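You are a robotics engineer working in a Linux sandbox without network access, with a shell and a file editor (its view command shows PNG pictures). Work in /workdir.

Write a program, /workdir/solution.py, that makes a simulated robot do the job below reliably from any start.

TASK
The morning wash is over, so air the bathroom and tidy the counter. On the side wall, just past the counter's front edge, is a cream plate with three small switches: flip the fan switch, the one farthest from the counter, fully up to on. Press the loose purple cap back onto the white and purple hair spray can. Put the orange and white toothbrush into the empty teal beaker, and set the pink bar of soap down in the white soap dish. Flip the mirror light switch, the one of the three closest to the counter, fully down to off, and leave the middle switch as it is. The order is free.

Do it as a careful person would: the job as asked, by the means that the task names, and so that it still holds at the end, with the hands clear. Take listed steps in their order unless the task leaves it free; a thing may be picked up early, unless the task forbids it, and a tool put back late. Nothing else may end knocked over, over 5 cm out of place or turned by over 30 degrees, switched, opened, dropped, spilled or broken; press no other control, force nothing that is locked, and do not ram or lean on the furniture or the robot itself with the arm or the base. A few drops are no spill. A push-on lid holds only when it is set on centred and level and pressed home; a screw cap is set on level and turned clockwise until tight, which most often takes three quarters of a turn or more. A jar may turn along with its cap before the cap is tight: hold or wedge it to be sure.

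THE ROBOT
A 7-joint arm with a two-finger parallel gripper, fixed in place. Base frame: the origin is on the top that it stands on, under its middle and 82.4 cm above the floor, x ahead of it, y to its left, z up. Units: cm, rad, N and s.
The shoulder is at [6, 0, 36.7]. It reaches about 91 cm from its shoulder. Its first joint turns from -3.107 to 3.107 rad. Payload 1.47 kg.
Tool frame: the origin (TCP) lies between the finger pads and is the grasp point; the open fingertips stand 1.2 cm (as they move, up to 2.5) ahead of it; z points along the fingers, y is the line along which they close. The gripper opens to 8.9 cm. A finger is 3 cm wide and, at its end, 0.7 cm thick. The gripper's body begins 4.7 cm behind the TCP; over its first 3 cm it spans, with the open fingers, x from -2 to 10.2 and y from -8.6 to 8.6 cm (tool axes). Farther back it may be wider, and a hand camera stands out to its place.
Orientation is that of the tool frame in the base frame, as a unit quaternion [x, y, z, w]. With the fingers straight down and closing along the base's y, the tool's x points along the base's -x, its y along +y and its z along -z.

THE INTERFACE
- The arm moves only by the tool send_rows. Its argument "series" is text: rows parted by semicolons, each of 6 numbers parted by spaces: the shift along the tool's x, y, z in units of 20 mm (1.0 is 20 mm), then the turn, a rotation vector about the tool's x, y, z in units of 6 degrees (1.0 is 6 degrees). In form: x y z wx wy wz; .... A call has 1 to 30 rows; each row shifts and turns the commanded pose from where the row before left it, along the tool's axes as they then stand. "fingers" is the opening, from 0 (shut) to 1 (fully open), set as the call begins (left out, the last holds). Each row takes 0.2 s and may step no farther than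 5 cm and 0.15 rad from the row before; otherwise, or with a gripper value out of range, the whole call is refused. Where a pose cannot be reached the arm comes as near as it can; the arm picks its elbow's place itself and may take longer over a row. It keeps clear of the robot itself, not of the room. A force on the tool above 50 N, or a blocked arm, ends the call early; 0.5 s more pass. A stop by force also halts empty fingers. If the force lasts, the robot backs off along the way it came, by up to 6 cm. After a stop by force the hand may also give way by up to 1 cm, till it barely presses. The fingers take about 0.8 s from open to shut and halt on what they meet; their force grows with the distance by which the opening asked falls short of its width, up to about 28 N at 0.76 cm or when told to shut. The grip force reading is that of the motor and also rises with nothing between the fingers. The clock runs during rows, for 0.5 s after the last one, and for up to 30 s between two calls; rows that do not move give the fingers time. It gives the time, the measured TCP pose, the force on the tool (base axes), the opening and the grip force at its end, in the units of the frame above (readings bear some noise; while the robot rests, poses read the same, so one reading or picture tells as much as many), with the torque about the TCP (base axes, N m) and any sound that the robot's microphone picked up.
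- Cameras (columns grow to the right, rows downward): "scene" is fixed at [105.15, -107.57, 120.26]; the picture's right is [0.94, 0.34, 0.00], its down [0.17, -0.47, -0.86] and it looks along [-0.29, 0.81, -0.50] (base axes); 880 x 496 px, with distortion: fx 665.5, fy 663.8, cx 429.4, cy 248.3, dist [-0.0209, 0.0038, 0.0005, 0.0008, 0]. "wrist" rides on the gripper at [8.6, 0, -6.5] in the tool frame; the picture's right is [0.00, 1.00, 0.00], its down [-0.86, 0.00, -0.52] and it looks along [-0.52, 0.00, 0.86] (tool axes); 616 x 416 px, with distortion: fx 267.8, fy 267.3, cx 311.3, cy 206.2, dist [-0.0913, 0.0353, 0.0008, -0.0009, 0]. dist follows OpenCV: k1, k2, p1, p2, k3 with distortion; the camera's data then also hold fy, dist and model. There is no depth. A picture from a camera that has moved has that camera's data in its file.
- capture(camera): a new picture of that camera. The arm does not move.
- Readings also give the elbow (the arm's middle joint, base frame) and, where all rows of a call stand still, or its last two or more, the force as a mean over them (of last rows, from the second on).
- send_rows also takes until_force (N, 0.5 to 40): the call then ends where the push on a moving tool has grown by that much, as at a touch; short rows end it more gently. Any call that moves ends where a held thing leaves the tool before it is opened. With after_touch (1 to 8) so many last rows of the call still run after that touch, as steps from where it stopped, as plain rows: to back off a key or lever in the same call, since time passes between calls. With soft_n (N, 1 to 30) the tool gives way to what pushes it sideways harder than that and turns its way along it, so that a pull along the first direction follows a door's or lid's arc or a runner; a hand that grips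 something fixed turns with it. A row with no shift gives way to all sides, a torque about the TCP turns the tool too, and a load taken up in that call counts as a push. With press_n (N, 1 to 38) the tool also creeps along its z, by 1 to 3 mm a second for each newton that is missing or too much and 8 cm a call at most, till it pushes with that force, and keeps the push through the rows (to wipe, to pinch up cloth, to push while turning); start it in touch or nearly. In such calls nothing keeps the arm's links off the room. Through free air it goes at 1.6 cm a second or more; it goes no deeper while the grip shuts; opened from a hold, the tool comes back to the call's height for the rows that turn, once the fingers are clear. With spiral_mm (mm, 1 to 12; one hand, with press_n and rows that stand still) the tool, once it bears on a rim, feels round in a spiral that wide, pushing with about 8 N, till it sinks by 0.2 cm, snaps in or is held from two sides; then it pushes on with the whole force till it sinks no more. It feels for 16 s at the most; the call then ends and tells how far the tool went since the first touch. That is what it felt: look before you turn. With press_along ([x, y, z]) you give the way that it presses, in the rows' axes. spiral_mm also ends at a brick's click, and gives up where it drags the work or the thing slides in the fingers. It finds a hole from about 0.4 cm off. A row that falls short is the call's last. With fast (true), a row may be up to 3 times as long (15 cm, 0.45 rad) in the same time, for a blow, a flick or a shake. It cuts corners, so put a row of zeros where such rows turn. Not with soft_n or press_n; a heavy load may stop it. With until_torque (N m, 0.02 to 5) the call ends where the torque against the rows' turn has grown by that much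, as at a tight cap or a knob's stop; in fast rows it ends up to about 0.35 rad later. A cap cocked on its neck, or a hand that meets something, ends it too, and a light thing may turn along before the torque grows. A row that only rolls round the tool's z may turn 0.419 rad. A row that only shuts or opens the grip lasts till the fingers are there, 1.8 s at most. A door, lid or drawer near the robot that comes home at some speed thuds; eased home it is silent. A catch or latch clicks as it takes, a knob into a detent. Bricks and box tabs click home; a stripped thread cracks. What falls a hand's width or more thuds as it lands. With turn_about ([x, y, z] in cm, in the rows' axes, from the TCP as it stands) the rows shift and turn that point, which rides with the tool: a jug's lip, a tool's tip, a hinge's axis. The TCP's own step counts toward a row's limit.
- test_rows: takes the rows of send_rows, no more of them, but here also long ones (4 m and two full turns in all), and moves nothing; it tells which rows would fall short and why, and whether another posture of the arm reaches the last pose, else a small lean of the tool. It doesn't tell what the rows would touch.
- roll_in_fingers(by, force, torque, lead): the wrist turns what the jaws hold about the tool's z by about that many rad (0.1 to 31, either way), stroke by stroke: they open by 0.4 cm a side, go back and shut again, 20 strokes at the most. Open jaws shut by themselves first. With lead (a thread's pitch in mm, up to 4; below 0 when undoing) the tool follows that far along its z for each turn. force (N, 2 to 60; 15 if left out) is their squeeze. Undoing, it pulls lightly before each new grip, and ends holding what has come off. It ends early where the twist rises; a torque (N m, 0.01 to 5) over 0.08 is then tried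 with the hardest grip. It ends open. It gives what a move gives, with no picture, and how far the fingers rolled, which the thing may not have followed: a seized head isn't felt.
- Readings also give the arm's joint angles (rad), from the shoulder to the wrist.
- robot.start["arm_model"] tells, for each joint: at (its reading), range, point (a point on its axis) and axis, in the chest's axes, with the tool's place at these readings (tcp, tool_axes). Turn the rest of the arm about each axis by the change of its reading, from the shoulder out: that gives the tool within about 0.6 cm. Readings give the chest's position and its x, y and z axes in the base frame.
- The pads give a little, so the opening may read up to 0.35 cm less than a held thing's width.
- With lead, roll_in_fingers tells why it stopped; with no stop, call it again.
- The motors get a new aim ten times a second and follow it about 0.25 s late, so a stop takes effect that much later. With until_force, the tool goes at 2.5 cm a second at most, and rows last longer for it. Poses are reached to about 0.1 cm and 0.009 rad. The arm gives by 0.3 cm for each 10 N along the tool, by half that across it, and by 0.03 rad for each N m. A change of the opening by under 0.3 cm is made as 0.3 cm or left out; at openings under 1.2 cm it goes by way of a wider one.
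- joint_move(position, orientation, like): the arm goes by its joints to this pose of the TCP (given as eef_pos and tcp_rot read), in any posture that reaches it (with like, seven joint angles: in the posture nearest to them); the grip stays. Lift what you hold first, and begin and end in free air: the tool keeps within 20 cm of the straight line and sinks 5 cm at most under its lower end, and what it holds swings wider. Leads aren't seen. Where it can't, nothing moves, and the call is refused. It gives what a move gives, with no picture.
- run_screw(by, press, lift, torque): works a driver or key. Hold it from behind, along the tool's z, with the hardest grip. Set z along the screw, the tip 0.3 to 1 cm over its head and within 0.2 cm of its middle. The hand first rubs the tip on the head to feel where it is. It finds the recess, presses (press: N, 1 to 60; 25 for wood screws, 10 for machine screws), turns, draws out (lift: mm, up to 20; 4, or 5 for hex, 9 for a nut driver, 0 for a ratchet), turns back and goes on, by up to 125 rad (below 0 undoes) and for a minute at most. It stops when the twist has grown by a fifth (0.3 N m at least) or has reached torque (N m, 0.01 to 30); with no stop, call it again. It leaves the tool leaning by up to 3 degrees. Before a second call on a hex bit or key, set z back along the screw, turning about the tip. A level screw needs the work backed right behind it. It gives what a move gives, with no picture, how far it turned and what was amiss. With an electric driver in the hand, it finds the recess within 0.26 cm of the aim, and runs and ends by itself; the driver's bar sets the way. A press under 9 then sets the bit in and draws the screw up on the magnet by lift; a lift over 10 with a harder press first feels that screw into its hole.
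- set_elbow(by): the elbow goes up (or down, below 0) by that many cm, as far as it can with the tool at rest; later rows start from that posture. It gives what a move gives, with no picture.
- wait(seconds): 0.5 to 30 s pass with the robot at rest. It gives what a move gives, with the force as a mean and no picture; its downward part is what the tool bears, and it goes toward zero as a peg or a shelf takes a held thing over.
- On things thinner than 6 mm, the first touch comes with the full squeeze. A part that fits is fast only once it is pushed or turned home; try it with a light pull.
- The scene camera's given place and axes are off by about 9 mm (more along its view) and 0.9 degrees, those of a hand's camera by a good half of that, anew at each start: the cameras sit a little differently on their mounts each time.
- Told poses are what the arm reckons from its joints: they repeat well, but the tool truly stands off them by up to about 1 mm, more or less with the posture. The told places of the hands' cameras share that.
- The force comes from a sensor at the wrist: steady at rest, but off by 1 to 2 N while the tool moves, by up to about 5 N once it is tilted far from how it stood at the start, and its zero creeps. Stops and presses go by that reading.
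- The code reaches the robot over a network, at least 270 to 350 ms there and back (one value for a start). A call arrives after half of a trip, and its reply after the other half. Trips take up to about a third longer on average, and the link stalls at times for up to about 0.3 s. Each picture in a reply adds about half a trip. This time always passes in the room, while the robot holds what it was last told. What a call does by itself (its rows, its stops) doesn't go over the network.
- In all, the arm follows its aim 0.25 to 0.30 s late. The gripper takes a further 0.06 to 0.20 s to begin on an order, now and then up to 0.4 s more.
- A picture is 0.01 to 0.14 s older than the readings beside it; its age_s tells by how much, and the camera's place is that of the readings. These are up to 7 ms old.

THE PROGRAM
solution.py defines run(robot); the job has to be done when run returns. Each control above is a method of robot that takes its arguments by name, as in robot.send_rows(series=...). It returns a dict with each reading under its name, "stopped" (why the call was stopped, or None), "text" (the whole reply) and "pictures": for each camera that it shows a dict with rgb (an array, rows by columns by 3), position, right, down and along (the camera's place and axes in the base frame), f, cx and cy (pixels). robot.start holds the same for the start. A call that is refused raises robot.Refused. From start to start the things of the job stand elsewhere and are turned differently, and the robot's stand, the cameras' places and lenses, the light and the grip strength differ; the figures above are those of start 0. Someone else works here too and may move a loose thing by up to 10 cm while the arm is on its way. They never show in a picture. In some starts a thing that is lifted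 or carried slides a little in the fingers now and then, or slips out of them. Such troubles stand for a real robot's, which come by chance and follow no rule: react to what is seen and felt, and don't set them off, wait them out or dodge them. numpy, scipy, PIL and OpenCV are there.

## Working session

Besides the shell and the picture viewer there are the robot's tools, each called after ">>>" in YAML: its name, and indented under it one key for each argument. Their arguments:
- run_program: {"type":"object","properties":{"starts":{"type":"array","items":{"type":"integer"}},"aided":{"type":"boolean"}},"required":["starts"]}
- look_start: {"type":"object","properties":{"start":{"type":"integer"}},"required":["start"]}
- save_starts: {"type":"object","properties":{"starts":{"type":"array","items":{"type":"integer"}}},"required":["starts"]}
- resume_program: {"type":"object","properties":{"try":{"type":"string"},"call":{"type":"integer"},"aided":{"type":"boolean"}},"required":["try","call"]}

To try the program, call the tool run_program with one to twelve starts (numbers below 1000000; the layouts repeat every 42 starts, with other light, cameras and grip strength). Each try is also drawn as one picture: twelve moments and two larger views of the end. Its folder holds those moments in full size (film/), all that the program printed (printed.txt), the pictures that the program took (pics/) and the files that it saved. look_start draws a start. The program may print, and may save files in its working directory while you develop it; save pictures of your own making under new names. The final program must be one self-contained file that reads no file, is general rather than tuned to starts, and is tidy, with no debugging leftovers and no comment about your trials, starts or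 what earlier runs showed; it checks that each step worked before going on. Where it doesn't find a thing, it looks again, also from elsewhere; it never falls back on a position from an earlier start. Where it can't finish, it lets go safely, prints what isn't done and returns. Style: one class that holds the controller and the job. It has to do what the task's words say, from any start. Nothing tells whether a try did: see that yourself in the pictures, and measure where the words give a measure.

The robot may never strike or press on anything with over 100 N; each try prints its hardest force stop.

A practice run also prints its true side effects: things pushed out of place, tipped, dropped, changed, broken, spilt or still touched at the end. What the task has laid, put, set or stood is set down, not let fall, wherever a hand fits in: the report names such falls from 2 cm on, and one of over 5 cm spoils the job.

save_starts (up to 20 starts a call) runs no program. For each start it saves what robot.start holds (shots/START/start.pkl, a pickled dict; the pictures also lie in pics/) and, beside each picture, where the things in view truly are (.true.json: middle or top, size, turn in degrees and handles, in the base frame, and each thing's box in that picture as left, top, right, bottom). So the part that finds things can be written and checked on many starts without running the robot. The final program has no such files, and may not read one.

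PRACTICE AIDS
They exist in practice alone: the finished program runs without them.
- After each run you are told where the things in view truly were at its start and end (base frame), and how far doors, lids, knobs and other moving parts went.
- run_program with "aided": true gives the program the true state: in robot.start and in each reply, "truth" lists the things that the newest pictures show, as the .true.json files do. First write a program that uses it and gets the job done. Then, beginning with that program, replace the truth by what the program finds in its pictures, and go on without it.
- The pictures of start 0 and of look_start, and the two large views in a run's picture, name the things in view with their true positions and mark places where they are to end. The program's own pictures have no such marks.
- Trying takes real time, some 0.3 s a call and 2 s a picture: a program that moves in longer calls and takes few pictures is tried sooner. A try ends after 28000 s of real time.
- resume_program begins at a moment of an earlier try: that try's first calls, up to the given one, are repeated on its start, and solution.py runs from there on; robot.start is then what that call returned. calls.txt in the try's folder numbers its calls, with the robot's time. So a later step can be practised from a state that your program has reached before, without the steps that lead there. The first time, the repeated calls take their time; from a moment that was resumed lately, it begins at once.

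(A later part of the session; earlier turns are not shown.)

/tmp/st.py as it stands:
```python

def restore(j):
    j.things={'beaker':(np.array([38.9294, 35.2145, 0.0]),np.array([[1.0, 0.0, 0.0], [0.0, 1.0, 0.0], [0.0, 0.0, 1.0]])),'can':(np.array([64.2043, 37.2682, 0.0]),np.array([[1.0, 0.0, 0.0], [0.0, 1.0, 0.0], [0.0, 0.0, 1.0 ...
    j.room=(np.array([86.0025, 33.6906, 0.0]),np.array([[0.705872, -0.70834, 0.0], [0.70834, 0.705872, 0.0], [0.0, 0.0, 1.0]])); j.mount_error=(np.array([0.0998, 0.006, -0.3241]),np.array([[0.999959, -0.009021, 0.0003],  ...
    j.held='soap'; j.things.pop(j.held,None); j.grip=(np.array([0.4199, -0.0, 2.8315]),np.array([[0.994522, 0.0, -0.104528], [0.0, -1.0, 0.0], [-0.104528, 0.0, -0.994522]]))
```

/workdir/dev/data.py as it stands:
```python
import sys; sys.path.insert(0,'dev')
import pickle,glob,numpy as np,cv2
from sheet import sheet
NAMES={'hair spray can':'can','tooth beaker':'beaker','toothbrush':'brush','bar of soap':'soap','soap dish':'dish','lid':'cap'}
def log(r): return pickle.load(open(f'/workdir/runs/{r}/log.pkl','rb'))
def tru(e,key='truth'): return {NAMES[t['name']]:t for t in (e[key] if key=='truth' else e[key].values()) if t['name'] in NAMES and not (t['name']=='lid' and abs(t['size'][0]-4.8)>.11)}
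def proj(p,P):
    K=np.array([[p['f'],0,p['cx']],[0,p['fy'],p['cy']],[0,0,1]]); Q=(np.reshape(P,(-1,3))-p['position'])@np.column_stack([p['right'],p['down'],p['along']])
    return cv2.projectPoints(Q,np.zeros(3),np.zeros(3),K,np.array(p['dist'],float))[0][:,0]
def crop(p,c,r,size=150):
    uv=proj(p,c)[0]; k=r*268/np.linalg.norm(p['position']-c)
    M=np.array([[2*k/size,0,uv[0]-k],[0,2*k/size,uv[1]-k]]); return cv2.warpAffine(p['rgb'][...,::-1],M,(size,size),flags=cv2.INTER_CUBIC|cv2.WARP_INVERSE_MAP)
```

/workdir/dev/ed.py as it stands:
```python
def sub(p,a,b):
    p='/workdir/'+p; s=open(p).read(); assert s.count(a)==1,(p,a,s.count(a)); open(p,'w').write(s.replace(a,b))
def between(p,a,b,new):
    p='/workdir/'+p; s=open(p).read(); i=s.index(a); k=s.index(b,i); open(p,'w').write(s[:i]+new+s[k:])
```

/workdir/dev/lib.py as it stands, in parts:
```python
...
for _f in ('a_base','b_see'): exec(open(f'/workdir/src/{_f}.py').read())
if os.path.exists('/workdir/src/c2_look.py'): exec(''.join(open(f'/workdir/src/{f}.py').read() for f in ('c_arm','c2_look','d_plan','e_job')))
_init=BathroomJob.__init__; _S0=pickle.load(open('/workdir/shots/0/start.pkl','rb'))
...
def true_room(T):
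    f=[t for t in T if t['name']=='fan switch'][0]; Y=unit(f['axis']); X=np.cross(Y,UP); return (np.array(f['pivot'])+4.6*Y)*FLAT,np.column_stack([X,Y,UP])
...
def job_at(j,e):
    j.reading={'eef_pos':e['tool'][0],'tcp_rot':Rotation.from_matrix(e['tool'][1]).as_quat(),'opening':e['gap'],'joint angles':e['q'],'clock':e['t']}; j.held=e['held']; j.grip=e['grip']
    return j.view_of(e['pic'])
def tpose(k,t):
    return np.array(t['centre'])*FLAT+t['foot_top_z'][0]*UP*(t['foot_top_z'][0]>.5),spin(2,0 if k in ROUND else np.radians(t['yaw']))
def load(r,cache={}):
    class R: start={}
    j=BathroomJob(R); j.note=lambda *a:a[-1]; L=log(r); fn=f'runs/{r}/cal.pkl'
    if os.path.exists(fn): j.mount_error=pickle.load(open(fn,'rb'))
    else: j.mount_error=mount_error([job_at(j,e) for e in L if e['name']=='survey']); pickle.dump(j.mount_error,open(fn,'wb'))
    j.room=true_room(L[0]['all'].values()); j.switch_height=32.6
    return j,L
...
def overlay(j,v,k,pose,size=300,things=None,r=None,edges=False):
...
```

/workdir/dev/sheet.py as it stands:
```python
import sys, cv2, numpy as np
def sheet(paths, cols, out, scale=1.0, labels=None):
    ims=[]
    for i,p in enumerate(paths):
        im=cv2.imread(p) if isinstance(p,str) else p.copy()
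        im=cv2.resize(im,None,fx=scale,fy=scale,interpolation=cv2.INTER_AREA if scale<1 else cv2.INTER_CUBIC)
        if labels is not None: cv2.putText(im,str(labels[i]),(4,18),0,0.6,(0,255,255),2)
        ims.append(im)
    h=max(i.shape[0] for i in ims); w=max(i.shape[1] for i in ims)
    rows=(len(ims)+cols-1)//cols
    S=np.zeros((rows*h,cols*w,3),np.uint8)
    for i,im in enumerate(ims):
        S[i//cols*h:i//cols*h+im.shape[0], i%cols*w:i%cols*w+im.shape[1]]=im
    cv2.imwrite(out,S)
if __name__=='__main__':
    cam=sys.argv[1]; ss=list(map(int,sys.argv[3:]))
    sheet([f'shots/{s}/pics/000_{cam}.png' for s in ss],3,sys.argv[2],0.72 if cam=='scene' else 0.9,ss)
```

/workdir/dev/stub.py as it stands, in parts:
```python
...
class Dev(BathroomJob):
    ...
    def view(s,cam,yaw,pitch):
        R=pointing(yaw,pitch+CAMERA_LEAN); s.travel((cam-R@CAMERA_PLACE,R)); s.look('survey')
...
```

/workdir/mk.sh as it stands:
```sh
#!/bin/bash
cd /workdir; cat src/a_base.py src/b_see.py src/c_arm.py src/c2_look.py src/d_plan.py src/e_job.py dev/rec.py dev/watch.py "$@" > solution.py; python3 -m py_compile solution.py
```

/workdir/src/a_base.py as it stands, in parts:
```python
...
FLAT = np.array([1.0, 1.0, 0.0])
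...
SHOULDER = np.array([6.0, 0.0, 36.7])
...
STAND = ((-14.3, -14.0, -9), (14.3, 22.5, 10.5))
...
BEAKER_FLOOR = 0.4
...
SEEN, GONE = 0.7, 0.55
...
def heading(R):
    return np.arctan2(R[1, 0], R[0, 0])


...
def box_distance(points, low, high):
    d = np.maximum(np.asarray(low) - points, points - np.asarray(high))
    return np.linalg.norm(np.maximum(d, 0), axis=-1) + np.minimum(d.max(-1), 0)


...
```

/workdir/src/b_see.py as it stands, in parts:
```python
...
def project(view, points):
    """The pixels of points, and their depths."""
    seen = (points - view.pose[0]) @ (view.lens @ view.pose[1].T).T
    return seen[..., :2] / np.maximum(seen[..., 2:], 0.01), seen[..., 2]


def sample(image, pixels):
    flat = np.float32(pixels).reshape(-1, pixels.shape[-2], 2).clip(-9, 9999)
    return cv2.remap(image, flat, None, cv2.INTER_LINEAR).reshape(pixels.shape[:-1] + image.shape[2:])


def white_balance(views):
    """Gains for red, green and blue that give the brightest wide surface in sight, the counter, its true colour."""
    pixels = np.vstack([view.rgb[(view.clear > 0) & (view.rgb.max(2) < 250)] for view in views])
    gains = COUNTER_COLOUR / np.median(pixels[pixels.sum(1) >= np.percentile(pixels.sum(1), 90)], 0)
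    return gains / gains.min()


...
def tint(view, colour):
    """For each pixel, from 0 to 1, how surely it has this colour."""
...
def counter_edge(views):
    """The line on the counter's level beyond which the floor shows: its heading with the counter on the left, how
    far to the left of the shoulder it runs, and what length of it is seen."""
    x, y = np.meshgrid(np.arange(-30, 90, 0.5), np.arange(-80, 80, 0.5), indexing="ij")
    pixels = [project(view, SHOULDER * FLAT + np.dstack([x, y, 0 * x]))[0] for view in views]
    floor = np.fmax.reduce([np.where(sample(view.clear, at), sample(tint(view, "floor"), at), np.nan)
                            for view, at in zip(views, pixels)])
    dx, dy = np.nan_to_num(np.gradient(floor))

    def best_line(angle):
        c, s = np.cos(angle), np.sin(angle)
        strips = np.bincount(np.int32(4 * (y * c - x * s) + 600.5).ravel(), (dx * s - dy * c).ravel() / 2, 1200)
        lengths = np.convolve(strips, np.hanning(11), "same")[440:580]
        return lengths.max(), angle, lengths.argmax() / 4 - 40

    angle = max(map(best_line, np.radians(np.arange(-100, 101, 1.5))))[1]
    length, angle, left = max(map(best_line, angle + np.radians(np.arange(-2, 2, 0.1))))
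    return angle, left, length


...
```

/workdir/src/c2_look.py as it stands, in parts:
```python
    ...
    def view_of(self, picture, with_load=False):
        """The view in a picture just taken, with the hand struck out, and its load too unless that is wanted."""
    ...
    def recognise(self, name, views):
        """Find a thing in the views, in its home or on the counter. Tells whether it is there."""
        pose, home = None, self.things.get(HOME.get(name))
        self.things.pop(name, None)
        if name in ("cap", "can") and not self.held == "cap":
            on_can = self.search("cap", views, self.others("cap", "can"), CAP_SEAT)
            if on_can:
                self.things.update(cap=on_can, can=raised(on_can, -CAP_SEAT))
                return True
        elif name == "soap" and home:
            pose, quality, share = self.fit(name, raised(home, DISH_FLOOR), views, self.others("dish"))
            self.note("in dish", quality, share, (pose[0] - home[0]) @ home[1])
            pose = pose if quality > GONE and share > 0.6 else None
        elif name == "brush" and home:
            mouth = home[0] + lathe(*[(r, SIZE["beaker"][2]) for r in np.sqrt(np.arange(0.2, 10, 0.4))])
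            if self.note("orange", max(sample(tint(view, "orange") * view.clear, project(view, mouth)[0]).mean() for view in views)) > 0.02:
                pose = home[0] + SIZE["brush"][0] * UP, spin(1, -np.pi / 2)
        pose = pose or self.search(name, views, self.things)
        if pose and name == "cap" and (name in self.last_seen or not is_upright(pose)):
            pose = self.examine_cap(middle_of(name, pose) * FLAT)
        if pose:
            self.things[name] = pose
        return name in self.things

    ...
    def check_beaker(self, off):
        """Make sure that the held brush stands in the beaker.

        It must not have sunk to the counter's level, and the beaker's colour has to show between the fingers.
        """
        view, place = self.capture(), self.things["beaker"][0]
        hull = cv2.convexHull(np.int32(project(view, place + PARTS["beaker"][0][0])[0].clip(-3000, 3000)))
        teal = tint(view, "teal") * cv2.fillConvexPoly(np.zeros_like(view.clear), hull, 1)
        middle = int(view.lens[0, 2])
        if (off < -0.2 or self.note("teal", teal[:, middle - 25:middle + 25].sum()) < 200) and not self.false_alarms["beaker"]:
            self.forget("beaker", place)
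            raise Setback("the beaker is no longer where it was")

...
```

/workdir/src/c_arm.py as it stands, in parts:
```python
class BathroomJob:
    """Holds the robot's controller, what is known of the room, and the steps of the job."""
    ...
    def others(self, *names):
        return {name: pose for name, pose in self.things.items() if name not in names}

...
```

```bash
cd /workdir; cp -r src old/src_050; python3 dev/st.py 050; grep -h dragged runs/050_*/notes.txt; grep -h -B12 -A8 "again the beaker" runs/050_start1021/notes.txt | grep -v "T err"; grep -h -B8 -A8 "SETBACK" runs/050_start2071/notes.txt | grep -v "T err"
```

```text
1021 406 beaker gone
1030 push:dish; 249 soap slip; 476 brush slip
2008 193 soap slip; 286 TILT soap 11; lay_down:cap; 529 brush slip; 532 MOVED brush 24@27; lay_down:brush
2018 262 brush gone
2030 push:soap; 181 MOVED soap 5@9; 181 soap gone; push:soap; 239 MOVED soap 5@27
2034 lay_down:brush
2038 push:dish; 194 MOVED dish 3@6; 420 MOVED brush 7@8; 420 brush gone; refused1
2067 lay_down:brush
2071 258 beaker gone
2092 lay_down:cap
brush tilt n12: 61.00(1030) 61.00 .. 62.00 .. 62.00 119.00(2008) | cost n52: 0.00(2044) 0.02 .. 0.91 .. 6.32 6.71(2030) | down brush n3: 0.00(2008) 0.03 .. 0.03 .. 0.03 0.07(2067) | down cap n2: 0.02(2008) 0.02 .. 0.02 .. 0.02 0.02(2092) | err beaker n12: 0.03(1030) 0.03 .. 0.09 .. 0.14 0.23(2008) | err brush n12: 0.02(2038) 0.02 .. 0.10 .. 0.20 0.24(2008) | err can n12: 0.03(2034) 0.09 .. 0.24 .. 0.32 0.36(2067) | err cap n12: 0.07(2018) 0.08 .. 0.15 .. 0.31 0.33(2034) | err dish n12: 0.02(2030) 0.04 .. 0.15 .. 0.26 0.30(2008) | err soap n12: 0.02(2038) 0.04 .. 0.13 .. 0.24 0.29(1021) | found n12: 6.00(1021) 6.00 .. 6.00 .. 6.00 6.00(2092) | gap brush n17: 0.84(2008) 0.92 .. 0.99 .. 1.50 1.53(2067) |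 gap cap n14: 4.52(2008) 4.52 .. 4.56 .. 4.58 4.61(2092) | gap soap n14: 5.39(2088) 5.40 .. 5.44 .. 5.45 5.45(2044) | indish+ n12: 0.56(1021) 0.60 .. 0.93 .. 1.03 1.08(2044) | indish- n16: 0.00(1021) 0.00 .. 0.00 .. 0.00 0.00(2092) | lever n48: 0.27(2088) 0.37 .. 0.54 .. 0.69 0.70(2044) | look beaker + n107: 0.52(2071) 0.53 .. 0.93 .. 1.13 1.15(2044) | look brush + n112: 0.41(2071) 0.45 .. 0.98 .. 1.24 1.26(2030) | look brush - n1: 0.14(2038) 0.14 .. 0.14 .. 0.14 0.14(2038) | look can + n25: 0.88(2071) 0.89 .. 0.99 .. 1.18 1.26(1030) | look cap + n66: 0.78(2044) 0.81 .. 1.05 .. 1.22 1.23(2044) | look dish + n91: 0.77(2044) 0.82 .. 0.98 .. 1.07 1.08(2044) | look soap + n61: 0.61(2071) 0.65 .. 1.02 .. 1.15 1.16(2044) | look soap - n1: 0.08(2030) 0.08 .. 0.08 .. 0.08 0.08(2030) | off brush n13: -0.27(1021) -0.24 .. 0.09 .. 0.16 0.29(2008) | off cap n12: 0.04(2008) 0.06 .. 0.10 .. 0.15 0.15(2067) | off soap n12: 0.04(2092) 0.05 .. 0.07 .. 0.67 0.78(1021) | orange n12: 0.06(2008) 0.08 .. 0.09 .. 0.10 0.10(2088) | plate q n48: 1.01(2034) 1.04 .. 1.14 .. 1.20 1.22(2018) | relief n12: 0.30(1030) 0.40 .. 0.90 .. 1.10 1.20(2030) | room len n48: 46.62(2018) 46.62 .. 60.06 .. 78.65 87.67(2044) | room q n48: 0.96(2008) 0.96 .. 1.01 .. 1.05 1.05(1021) | roomerr n60: 0.04(2034) 0.04 .. 0.17 .. 0.38 0.39(2044) | roomyaw n60: 0.00(1021) 0.00 .. 0.00 .. 1.30 1.30(2088) | search beaker 0.0 + n14: 0.90(2038) 0.92 .. 1.00 .. 1.13 1.14(1021) | search brush 0.0 + n19: 0.79(2038) 0.92 .. 0.99 .. 1.07 1.08(2030) | search can 0.0 + n12: 0.74(2071) 0.78 .. 0.90 .. 0.96 1.01(1030) | search cap 0.0 + n14: 0.82(2071) 0.84 .. 0.94 .. 1.13 1.14(2092) | search cap 12.3 + n12: 1.11(2088) 1.18 .. 1.20 .. 1.23 1.23(2092) | search cap 12.3 - n26: 0.11(2034) 0.11 .. 0.17 .. 0.29 0.39(2092) | search dish 0.0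 + n14: 0.86(2038) 0.88 .. 0.99 .. 1.04 1.07(2088) | search soap 0.0 + n16: 0.82(2071) 0.89 .. 1.00 .. 1.08 1.08(2030) | slide brush n46: 0.02(2092) 0.08 .. 0.17 .. 0.42 0.47(2034) | slide cap n40: 0.02(2030) 0.04 .. 0.15 .. 0.42 0.43(2008) | slide soap n36: 0.02(2071) 0.05 .. 0.12 .. 0.74 0.80(1021) | stretch n7: 93.99(1030) 93.99 .. 94.01 .. 94.02 94.02(2038) | teal n11: 550.88(2038) 1334.03 .. 1909.40 .. 14513.00 15994.00(2018) | tiltslide brush n46: 0.17(2044) 0.18 .. 0.48 .. 12.95 13.95(2008) | tiltslide cap n40: 0.03(2034) 0.04 .. 0.32 .. 3.88 3.88(2008) | tiltslide soap n36: 0.03(2038) 0.03 .. 1.72 .. 10.77 10.83(2008) | touch brush n17: -0.06(2044) -0.05 .. -0.01 .. 0.07 0.07(2067) | weight n12: 1.00(2044) 1.10 .. 1.50 .. 1.70 1.90(1021) | 193 dragged 0.83 0.56 [0.3  2.02 0.  ]
199 dragged 0.77 0.57 [-0.05  0.02  0.  ]
194 dragged 0.88 0.51 [0.55 0.82 0.  ]
199 dragged 0.84 0.5 [-0.12  0.17  0.  ]
364 touch -0.02
367 gap 0.97
382 T held brush [ 0.11 -0.12 -0.04] 0.48
382 pic 29 check_plan
388 T held brush [ 0.28 -0.09 -0.08] 0.48
388 pic 30 check_plan
388 look beaker 0.0 0.0 [0. 0. 0.]
406 off -0.24
406 T held brush [ 0.29 -0.12 -0.03] -0.39
406 pic 31 check_beaker
406 again the beaker is no longer where it was
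419 T held brush [ 0.2  -0.04 -0.01] 0.35
419 pic 32 find
419 search beaker 0.0 1.14 1.0
425 T held brush [ 0.22 -0.17 -0.06] 0.49
425 pic 33 check_plan
431 T held brush [ 0.24 -0.17  0.02] 0.42
258 pic 21 check_plan
258 look beaker 0.52 0.39 [ 0.05 -0.05  0.  ]
258 look can 1.24 0.17 [0.   0.05 0.  ]
258 look dish 0.0 0.0 [0. 0. 0.]
258 look cap 1.05 1.0 [0.   0.05 0.  ]
258 look brush 0.72 0.27 [0.05 0.25 0.  ]
258 SETBACK the beaker is no longer where it was
269 pic 22 find
269 look can 0.88 1.0 [0.15 0.3  0.  ]
269 look dish 0.9 0.73 [0.05 0.15 0.  ]
269 look cap 0.93 1.0 [-0.15 -0.15  0.  ]
269 look brush 0.95 0.45 [-0.05  0.05  0.  ]
269 search beaker 0.0 1.13 1.0
269 plan cap put_home cap 1.32
```

```bash
cd /workdir; grep -h "T room\|room \|lever" runs/050_start2088/notes.txt | head -12; grep -n -B3 "in dish 0.[3-9]" runs/050_start1021/notes.txt | grep "pic\|in dish"; python3 - <<'E'
import sys; sys.path.insert(0,'dev')
from lib import *
ims=[]
def ov(r,sel,k):
    L=log(r); e=[e for e in L if sel(e)][0]
    class R: start={}
    j=BathroomJob(R); j.note=lambda *a:a[-1]; j.mount_error=e['mount']; j.room=e['room']; j.things=dict(e['things'])
    j.gains=white_balance([job_at(j,x) for x in L if x['name']=='survey']); v=job_at(j,e)
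    pose=tpose(k,tru(e,'all')[k]); ims.append(overlay(j,v,k,pose,things=j.others('dish','soap')))
    v.rgb=np.uint8(np.dstack([tint(v,'pink')*255]*3)); ims.append(overlay(j,v,k,pose,things=j.others('dish','soap')))
ov('050_start1021',lambda e:e['name']=='find' and tru(e,'all')['soap']['centre'][2]>2,'soap')
L=log('050_start2008'); ims.append(cv2.resize(L[-1]['pic']['rgb'][...,::-1],(444,300)))
cv2.imwrite('view/a.png',np.hstack(ims))
E
```

```text
28 room 56.73 1.01 1.02
28 room 56.73 1.01 1.02
28 room 56.73 1.01 1.02
50 room 61.27 1.02 1.02
50 T room [-0.17  0.06  0.2 ] 1.3
71 pic 8 lever
71 lever 1.12 1.0 0.37 0.1 [ 0.24 -0.17 -0.12]
71 T room [ 0.07 -0.1   0.08] 1.3
110 pic 9 lever
110 lever 1.14 0.99 -0.02 0.46 [-0.08  0.    0.08]
110 T room [-0.01 -0.1   0.16] 1.3
114 pic 10 lever
94:238 in dish 0.56 1.0 [-0.32 -0.04  0.9 ]
```

View /workdir/view/a.png

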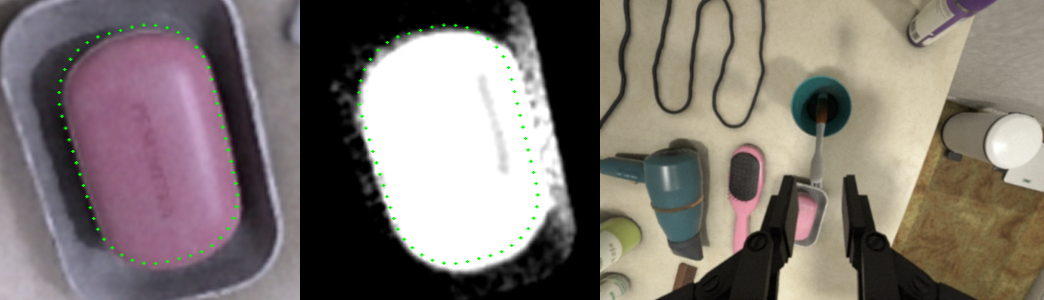

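```bash
cd /workdir; python3 - <<'E'
import sys; sys.path.insert(0,'dev')
from lib import *
ims=[]
for r in('050_start2088','050_start2034','050_start2044'):
    L=log(r); S=[e for e in L if e['name']=='survey']
    class R: start={}
    j=BathroomJob(R); j.note=lambda *a:a[-1]; j.mount_error=L[-1]['mount']
    j.gains=white_balance([job_at(j,x) for x in S]); V=[job_at(j,e) for e in S]; print(j.gains,np.degrees(counter_edge(V)[0]),[round(np.degrees(counter_edge([v])[0]),1) for v in V])
    x, y = np.meshgrid(np.arange(-30, 90, 0.5), np.arange(-80, 80, 0.5), indexing="ij")
    pixels = [project(view, SHOULDER * FLAT + np.dstack([x, y, 0 * x]))[0] for view in V]
    floor = np.fmax.reduce([np.where(sample(view.clear, at), sample(tint(view, "floor"), at), np.nan) for view, at in zip(V, pixels)])
    ims.append(np.vstack([np.uint8(np.dstack([np.nan_to_num(floor,nan=.3)*255]*3)),cv2.resize(V[0].rgb[...,::-1],(320,216)),cv2.resize(np.uint8(np.dstack([tint(V[0],'floor')*255]*3)),(320,216))]))
cv2.imwrite('view/a.png',np.hstack(ims))
E
```

```text
[1.   1.09 1.11] 1.3000000000000027 [np.float64(1.8), np.float64(0.1), np.float64(-0.3), np.float64(-37.3), np.float64(59.0), np.float64(0.1), np.float64(1.2)]
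[1.   1.11 1.18] 1.3000000000000027 [np.float64(2.2), np.float64(1.5), np.float64(-0.1), np.float64(-1.7), np.float64(2.1), np.float64(0.1), np.float64(0.1)]
[1. 1. 1.] 44.9 [np.float64(45.0), np.float64(44.8), np.float64(44.8), np.float64(47.1), np.float64(44.9), np.float64(44.8), np.float64(45.0)]
```

View /workdir/view/a.png

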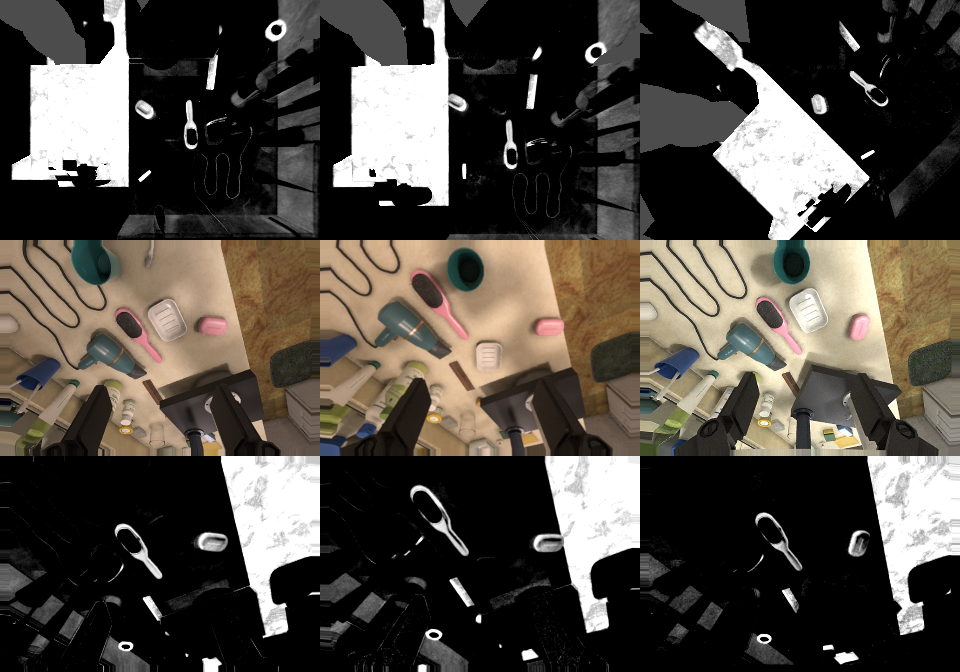

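```bash
cd /workdir; python3 - <<'E'
import sys; sys.path.insert(0,'dev')
from ed import *
sub('src/b_see.py','np.meshgrid(np.arange(-30, 90, 0.5)','np.meshgrid(np.arange(10, 90, 0.5)')
sub('src/c2_look.py','pose = pose if quality > GONE and share > 0.6 else None','pose = pose if quality > 0.75 * GONE and share > 0.6 else None')
sub('src/c2_look.py','(off < -0.2 or','(off < -BEAKER_FLOOR or')
E
cat > /tmp/c21.py <<'E'
import sys,json; sys.path.insert(0,'dev')
from lib import *
D=[]
for d in sorted(glob.glob('shots/*'),key=lambda d:int(d[6:])):
    s=pickle.load(open(d+'/start.pkl','rb'))
    class R: start=s
    j=BathroomJob(R); v=j.view_of(s['pictures']['wrist'])
    T=json.load(open(d+'/pics/000_scene.true.json')); T=T if isinstance(T,list) else T.get('things',T)
    try: o,A=true_room(T)
    except Exception as e: continue
    a,l,n=counter_edge([v]); D.append([int(d[6:]),np.degrees(a-heading(A)),l-((o-SHOULDER)@A[:,1]+16.2),n])
D=np.array(D); print('start pics',(D[:,3]<18).sum(),'short of',len(D)); G=D[D[:,3]>=18]; print(G[np.argsort(-abs(G[:,1]))[:4]], D[D[:,3]<22])
D=[]
for r in sorted(glob.glob('runs/0[345]*_start*/log.pkl')):
    L=pickle.load(open(r,'rb')); S=[e for e in L if isinstance(e,dict) and e.get('name')=='survey' and 'all' in e and 'grip' in e]
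    if len(S)<7 or 'fan switch' not in S[0]['all']: continue
    class R: start={}
    j=BathroomJob(R); j.mount_error=L[-1]['mount']; j.gains=white_balance([job_at(j,e) for e in S]); V=[job_at(j,e) for e in S]; o,A=true_room(S[0]['all'].values())
    a,l,n=counter_edge(V); D.append([np.degrees(a-heading(A)),l-((o-SHOULDER)@A[:,1]+16.2),n])
for q in(0,5,50,95,100): print(np.percentile(D,q,axis=0))
E
python3 /tmp/c21.py
```

```text
start pics 8 short of 160
[[2065.      1.3    -0.41   28.82]
 [  32.     -1.2     1.34   33.04]
 [2084.     -1.2    -0.19   32.53]
 [   8.     -1.2    -0.45   22.56]] [[  15.    -11.5    14.25    6.04]
 [  39.      0.1    -1.23   11.13]
 [  57.    130.6    -2.75    6.82]
 [2013.     89.5    15.27    8.98]
 [2024.     -1.1     0.3    21.06]
 [2031.     -1.6     0.25   11.33]
 [2055.    140.2    -0.23   11.81]
 [2073.    116.      2.75    9.69]
 [2097.     89.1    16.52    7.78]]
[-0.5  -0.49 24.02]
[-0.24 -0.42 39.8 ]
[ 0.   -0.16 54.31]
[ 0.2   0.06 66.48]
[ 0.3  0.3 67.3]
```

```bash
cd /workdir; cat > /tmp/c22.py <<'E'
import sys,json; sys.path.insert(0,'dev')
from lib import *
D=[]
for r in sorted(glob.glob('runs/0[2345]*_start*/log.pkl')):
    L=pickle.load(open(r,'rb')); S=[e for e in L if isinstance(e,dict) and e.get('name')=='survey' and 'all' in e and 'grip' in e]
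    if len(S)<7 or 'fan switch' not in S[0]['all']: continue
    class R: start={}
    j=BathroomJob(R); j.gains=white_balance([job_at(j,L[0])]); V=[job_at(j,e) for e in S]; o,A=true_room(S[0]['all'].values())
    a,l,n=counter_edge(V[-7:-3]); D.append([int(r.split('start')[1][:-8])%42,len(S),np.degrees(heading(A)),np.degrees(a-heading(A)),l-((o-SHOULDER)@A[:,1]+16.2),n,counter_edge(V[:1])[2]])
D=np.array(D); print(D[np.argsort(D[:,5])[:8]]); print(D[D[:,1]>7])
E
python3 /tmp/c22.py
```

```text
[[ 39.     7.   -45.    -2.8    2.52  15.43   8.01]
 [ 39.     7.   -45.    -0.1    0.02  18.62   8.09]
 [ 15.     7.   -45.    -0.3    0.5   22.33   9.01]
 [ 15.     8.   -45.    -0.3    0.5   24.08   6.11]
 [ 29.     7.     0.     1.4    0.3   28.15  21.94]
 [  8.     7.     0.    -1.1    1.3   33.56  22.5 ]
 [  6.     7.    45.     0.    -0.16  34.77  36.79]
 [  6.     7.    45.     0.    -0.16  35.3   36.69]]
[[ 15.     8.   -45.    -0.3    0.5   24.08   6.11]
 [ 38.     8.     0.    -0.6    1.05  39.09  13.87]]
```

```bash
cd /workdir; python3 - <<'E'
import sys; sys.path.insert(0,'dev')
from ed import *
sub('src/b_see.py','''    x, y = np.meshgrid(np.arange(10, 90, 0.5), np.arange(-80, 80, 0.5), indexing="ij")
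    pixels = [project(view, SHOULDER * FLAT + np.dstack([x, y, 0 * x]))[0] for view in views]
''','''    x, y = np.meshgrid(np.arange(-30, 90, 0.5), np.arange(-80, 80, 0.5), indexing="ij")
    points = SHOULDER * FLAT + np.dstack([x, y, 0 * x])
    pixels = [project(view, points)[0] for view in views]
''')
sub('src/b_see.py','''    dx, dy = np.nan_to_num(np.gradient(floor))
''','''    dx, dy = np.nan_to_num(np.gradient(floor)) * (box_distance(points, *STAND) > 2)
''')
E
python3 /tmp/c22.py & python3 /tmp/c21.py; wait
```

```text
[[ 6.    7.   45.    0.   -0.16 34.11 36.59]
 [ 6.    7.   45.    0.   -0.16 34.72 36.56]
 [18.    7.    0.   -1.9   1.8  34.98 32.5 ]
 [ 8.    7.    0.    0.6   0.05 37.05 29.84]
 [ 4.    7.    0.   -1.1   1.3  38.42 36.98]
 [24.    7.   45.   -0.2   0.09 42.58 34.03]
 [34.    7.   45.    0.5   0.34 42.7  37.04]
 [ 9.    7.    0.   -0.1   0.8  43.09 32.85]]
[[ 15.     8.   -45.    -0.9    1.    50.13  39.  ]
 [ 38.     8.     0.     1.3   -0.2   46.01  13.87]]
start pics 2 short of 160
[[2065.      1.3    -0.41   28.26]
 [  32.     -1.2     1.34   33.04]
 [2084.     -1.2    -0.19   32.79]
 [   8.     -1.2    -0.45   22.56]] [[  57.    130.6    -2.75    6.82]
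 [2024.     -1.1     0.3    21.06]
 [2031.     -0.2    -0.75   21.65]
 [2055.    140.2    -0.23   11.81]]
[-0.4  -1.45 44.15]
[-0.2  -1.2  55.77]
[ 0.1  -0.24 62.96]
[ 1.3   0.04 83.57]
[ 1.5   0.09 85.13]
```

```bash
cd /workdir; python3 - <<'E'
import sys; sys.path.insert(0,'dev')
from ed import *
sub('src/b_see.py','''    points = SHOULDER * FLAT + np.dstack([x, y, 0 * x])
    pixels = [project(view, points)[0] for view in views]
''','''    pixels = [project(view, SHOULDER * FLAT + np.dstack([x, y, 0 * x]))[0] for view in views]
''')
sub('src/b_see.py',''' * (box_distance(points, *STAND) > 2)
''','''
''')
sub('src/b_see.py','''        strips = np.bincount(np.int32(4 * (y * c - x * s) + 600.5).ravel(), (dx * s - dy * c).ravel() / 2, 1200)
''','''        across = (dx * s - dy * c) / 2 * (x * c + y * s > 8)
        strips = np.bincount(np.int32(4 * (y * c - x * s) + 600.5).ravel(), across.ravel(), 1200)
''')
sub('src/b_see.py','''far to the left of the shoulder it runs, and what length of it is seen."""''','''far to the left of the shoulder it runs, and what length of it is seen ahead of the robot's stand."""''')
E
python3 /tmp/c22.py & python3 /tmp/c21.py; wait
```

```text
[[29.    7.    0.    1.4   0.3  28.87 23.59]
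 [ 6.    7.   45.    0.   -0.41 29.48 30.55]
 [ 6.    7.   45.    0.   -0.41 30.06 30.45]
 [ 8.    7.    0.   -1.1   1.3  35.3  24.23]
 [26.    7.   45.    0.1   0.56 35.83 29.4 ]
 [35.    7.   45.   -0.6   0.79 35.92 24.56]
 [35.    7.   45.    0.    0.29 36.35 24.38]
 [18.    7.    0.   -1.9   1.8  36.61 28.68]]
[[ 15.     8.   -45.    -0.9    1.    46.78  32.41]
 [ 38.     8.     0.    -0.6    1.05  40.58  15.73]]
start pics 2 short of 160
[[2084.     -1.6     0.06   21.19]
 [  11.     -1.2     0.34   31.24]
 [  32.     -1.2     1.34   33.04]
 [   8.     -1.2    -0.45   22.56]] [[  57.    106.2    11.5     6.62]
 [2024.     -1.1     0.3    21.06]
 [2031.     -0.2    -0.75   21.65]
 [2055.    102.9   -11.23    8.41]
 [2084.     -1.6     0.06   21.19]]
[-0.4  -0.49 39.23]
[-0.2  -0.28 41.34]
[ 0.   -0.16 53.28]
[ 0.12  0.05 61.16]
[ 0.3   0.09 61.78]
```

```bash
cd /workdir; ./mk.sh
```

```text
(no output)
```

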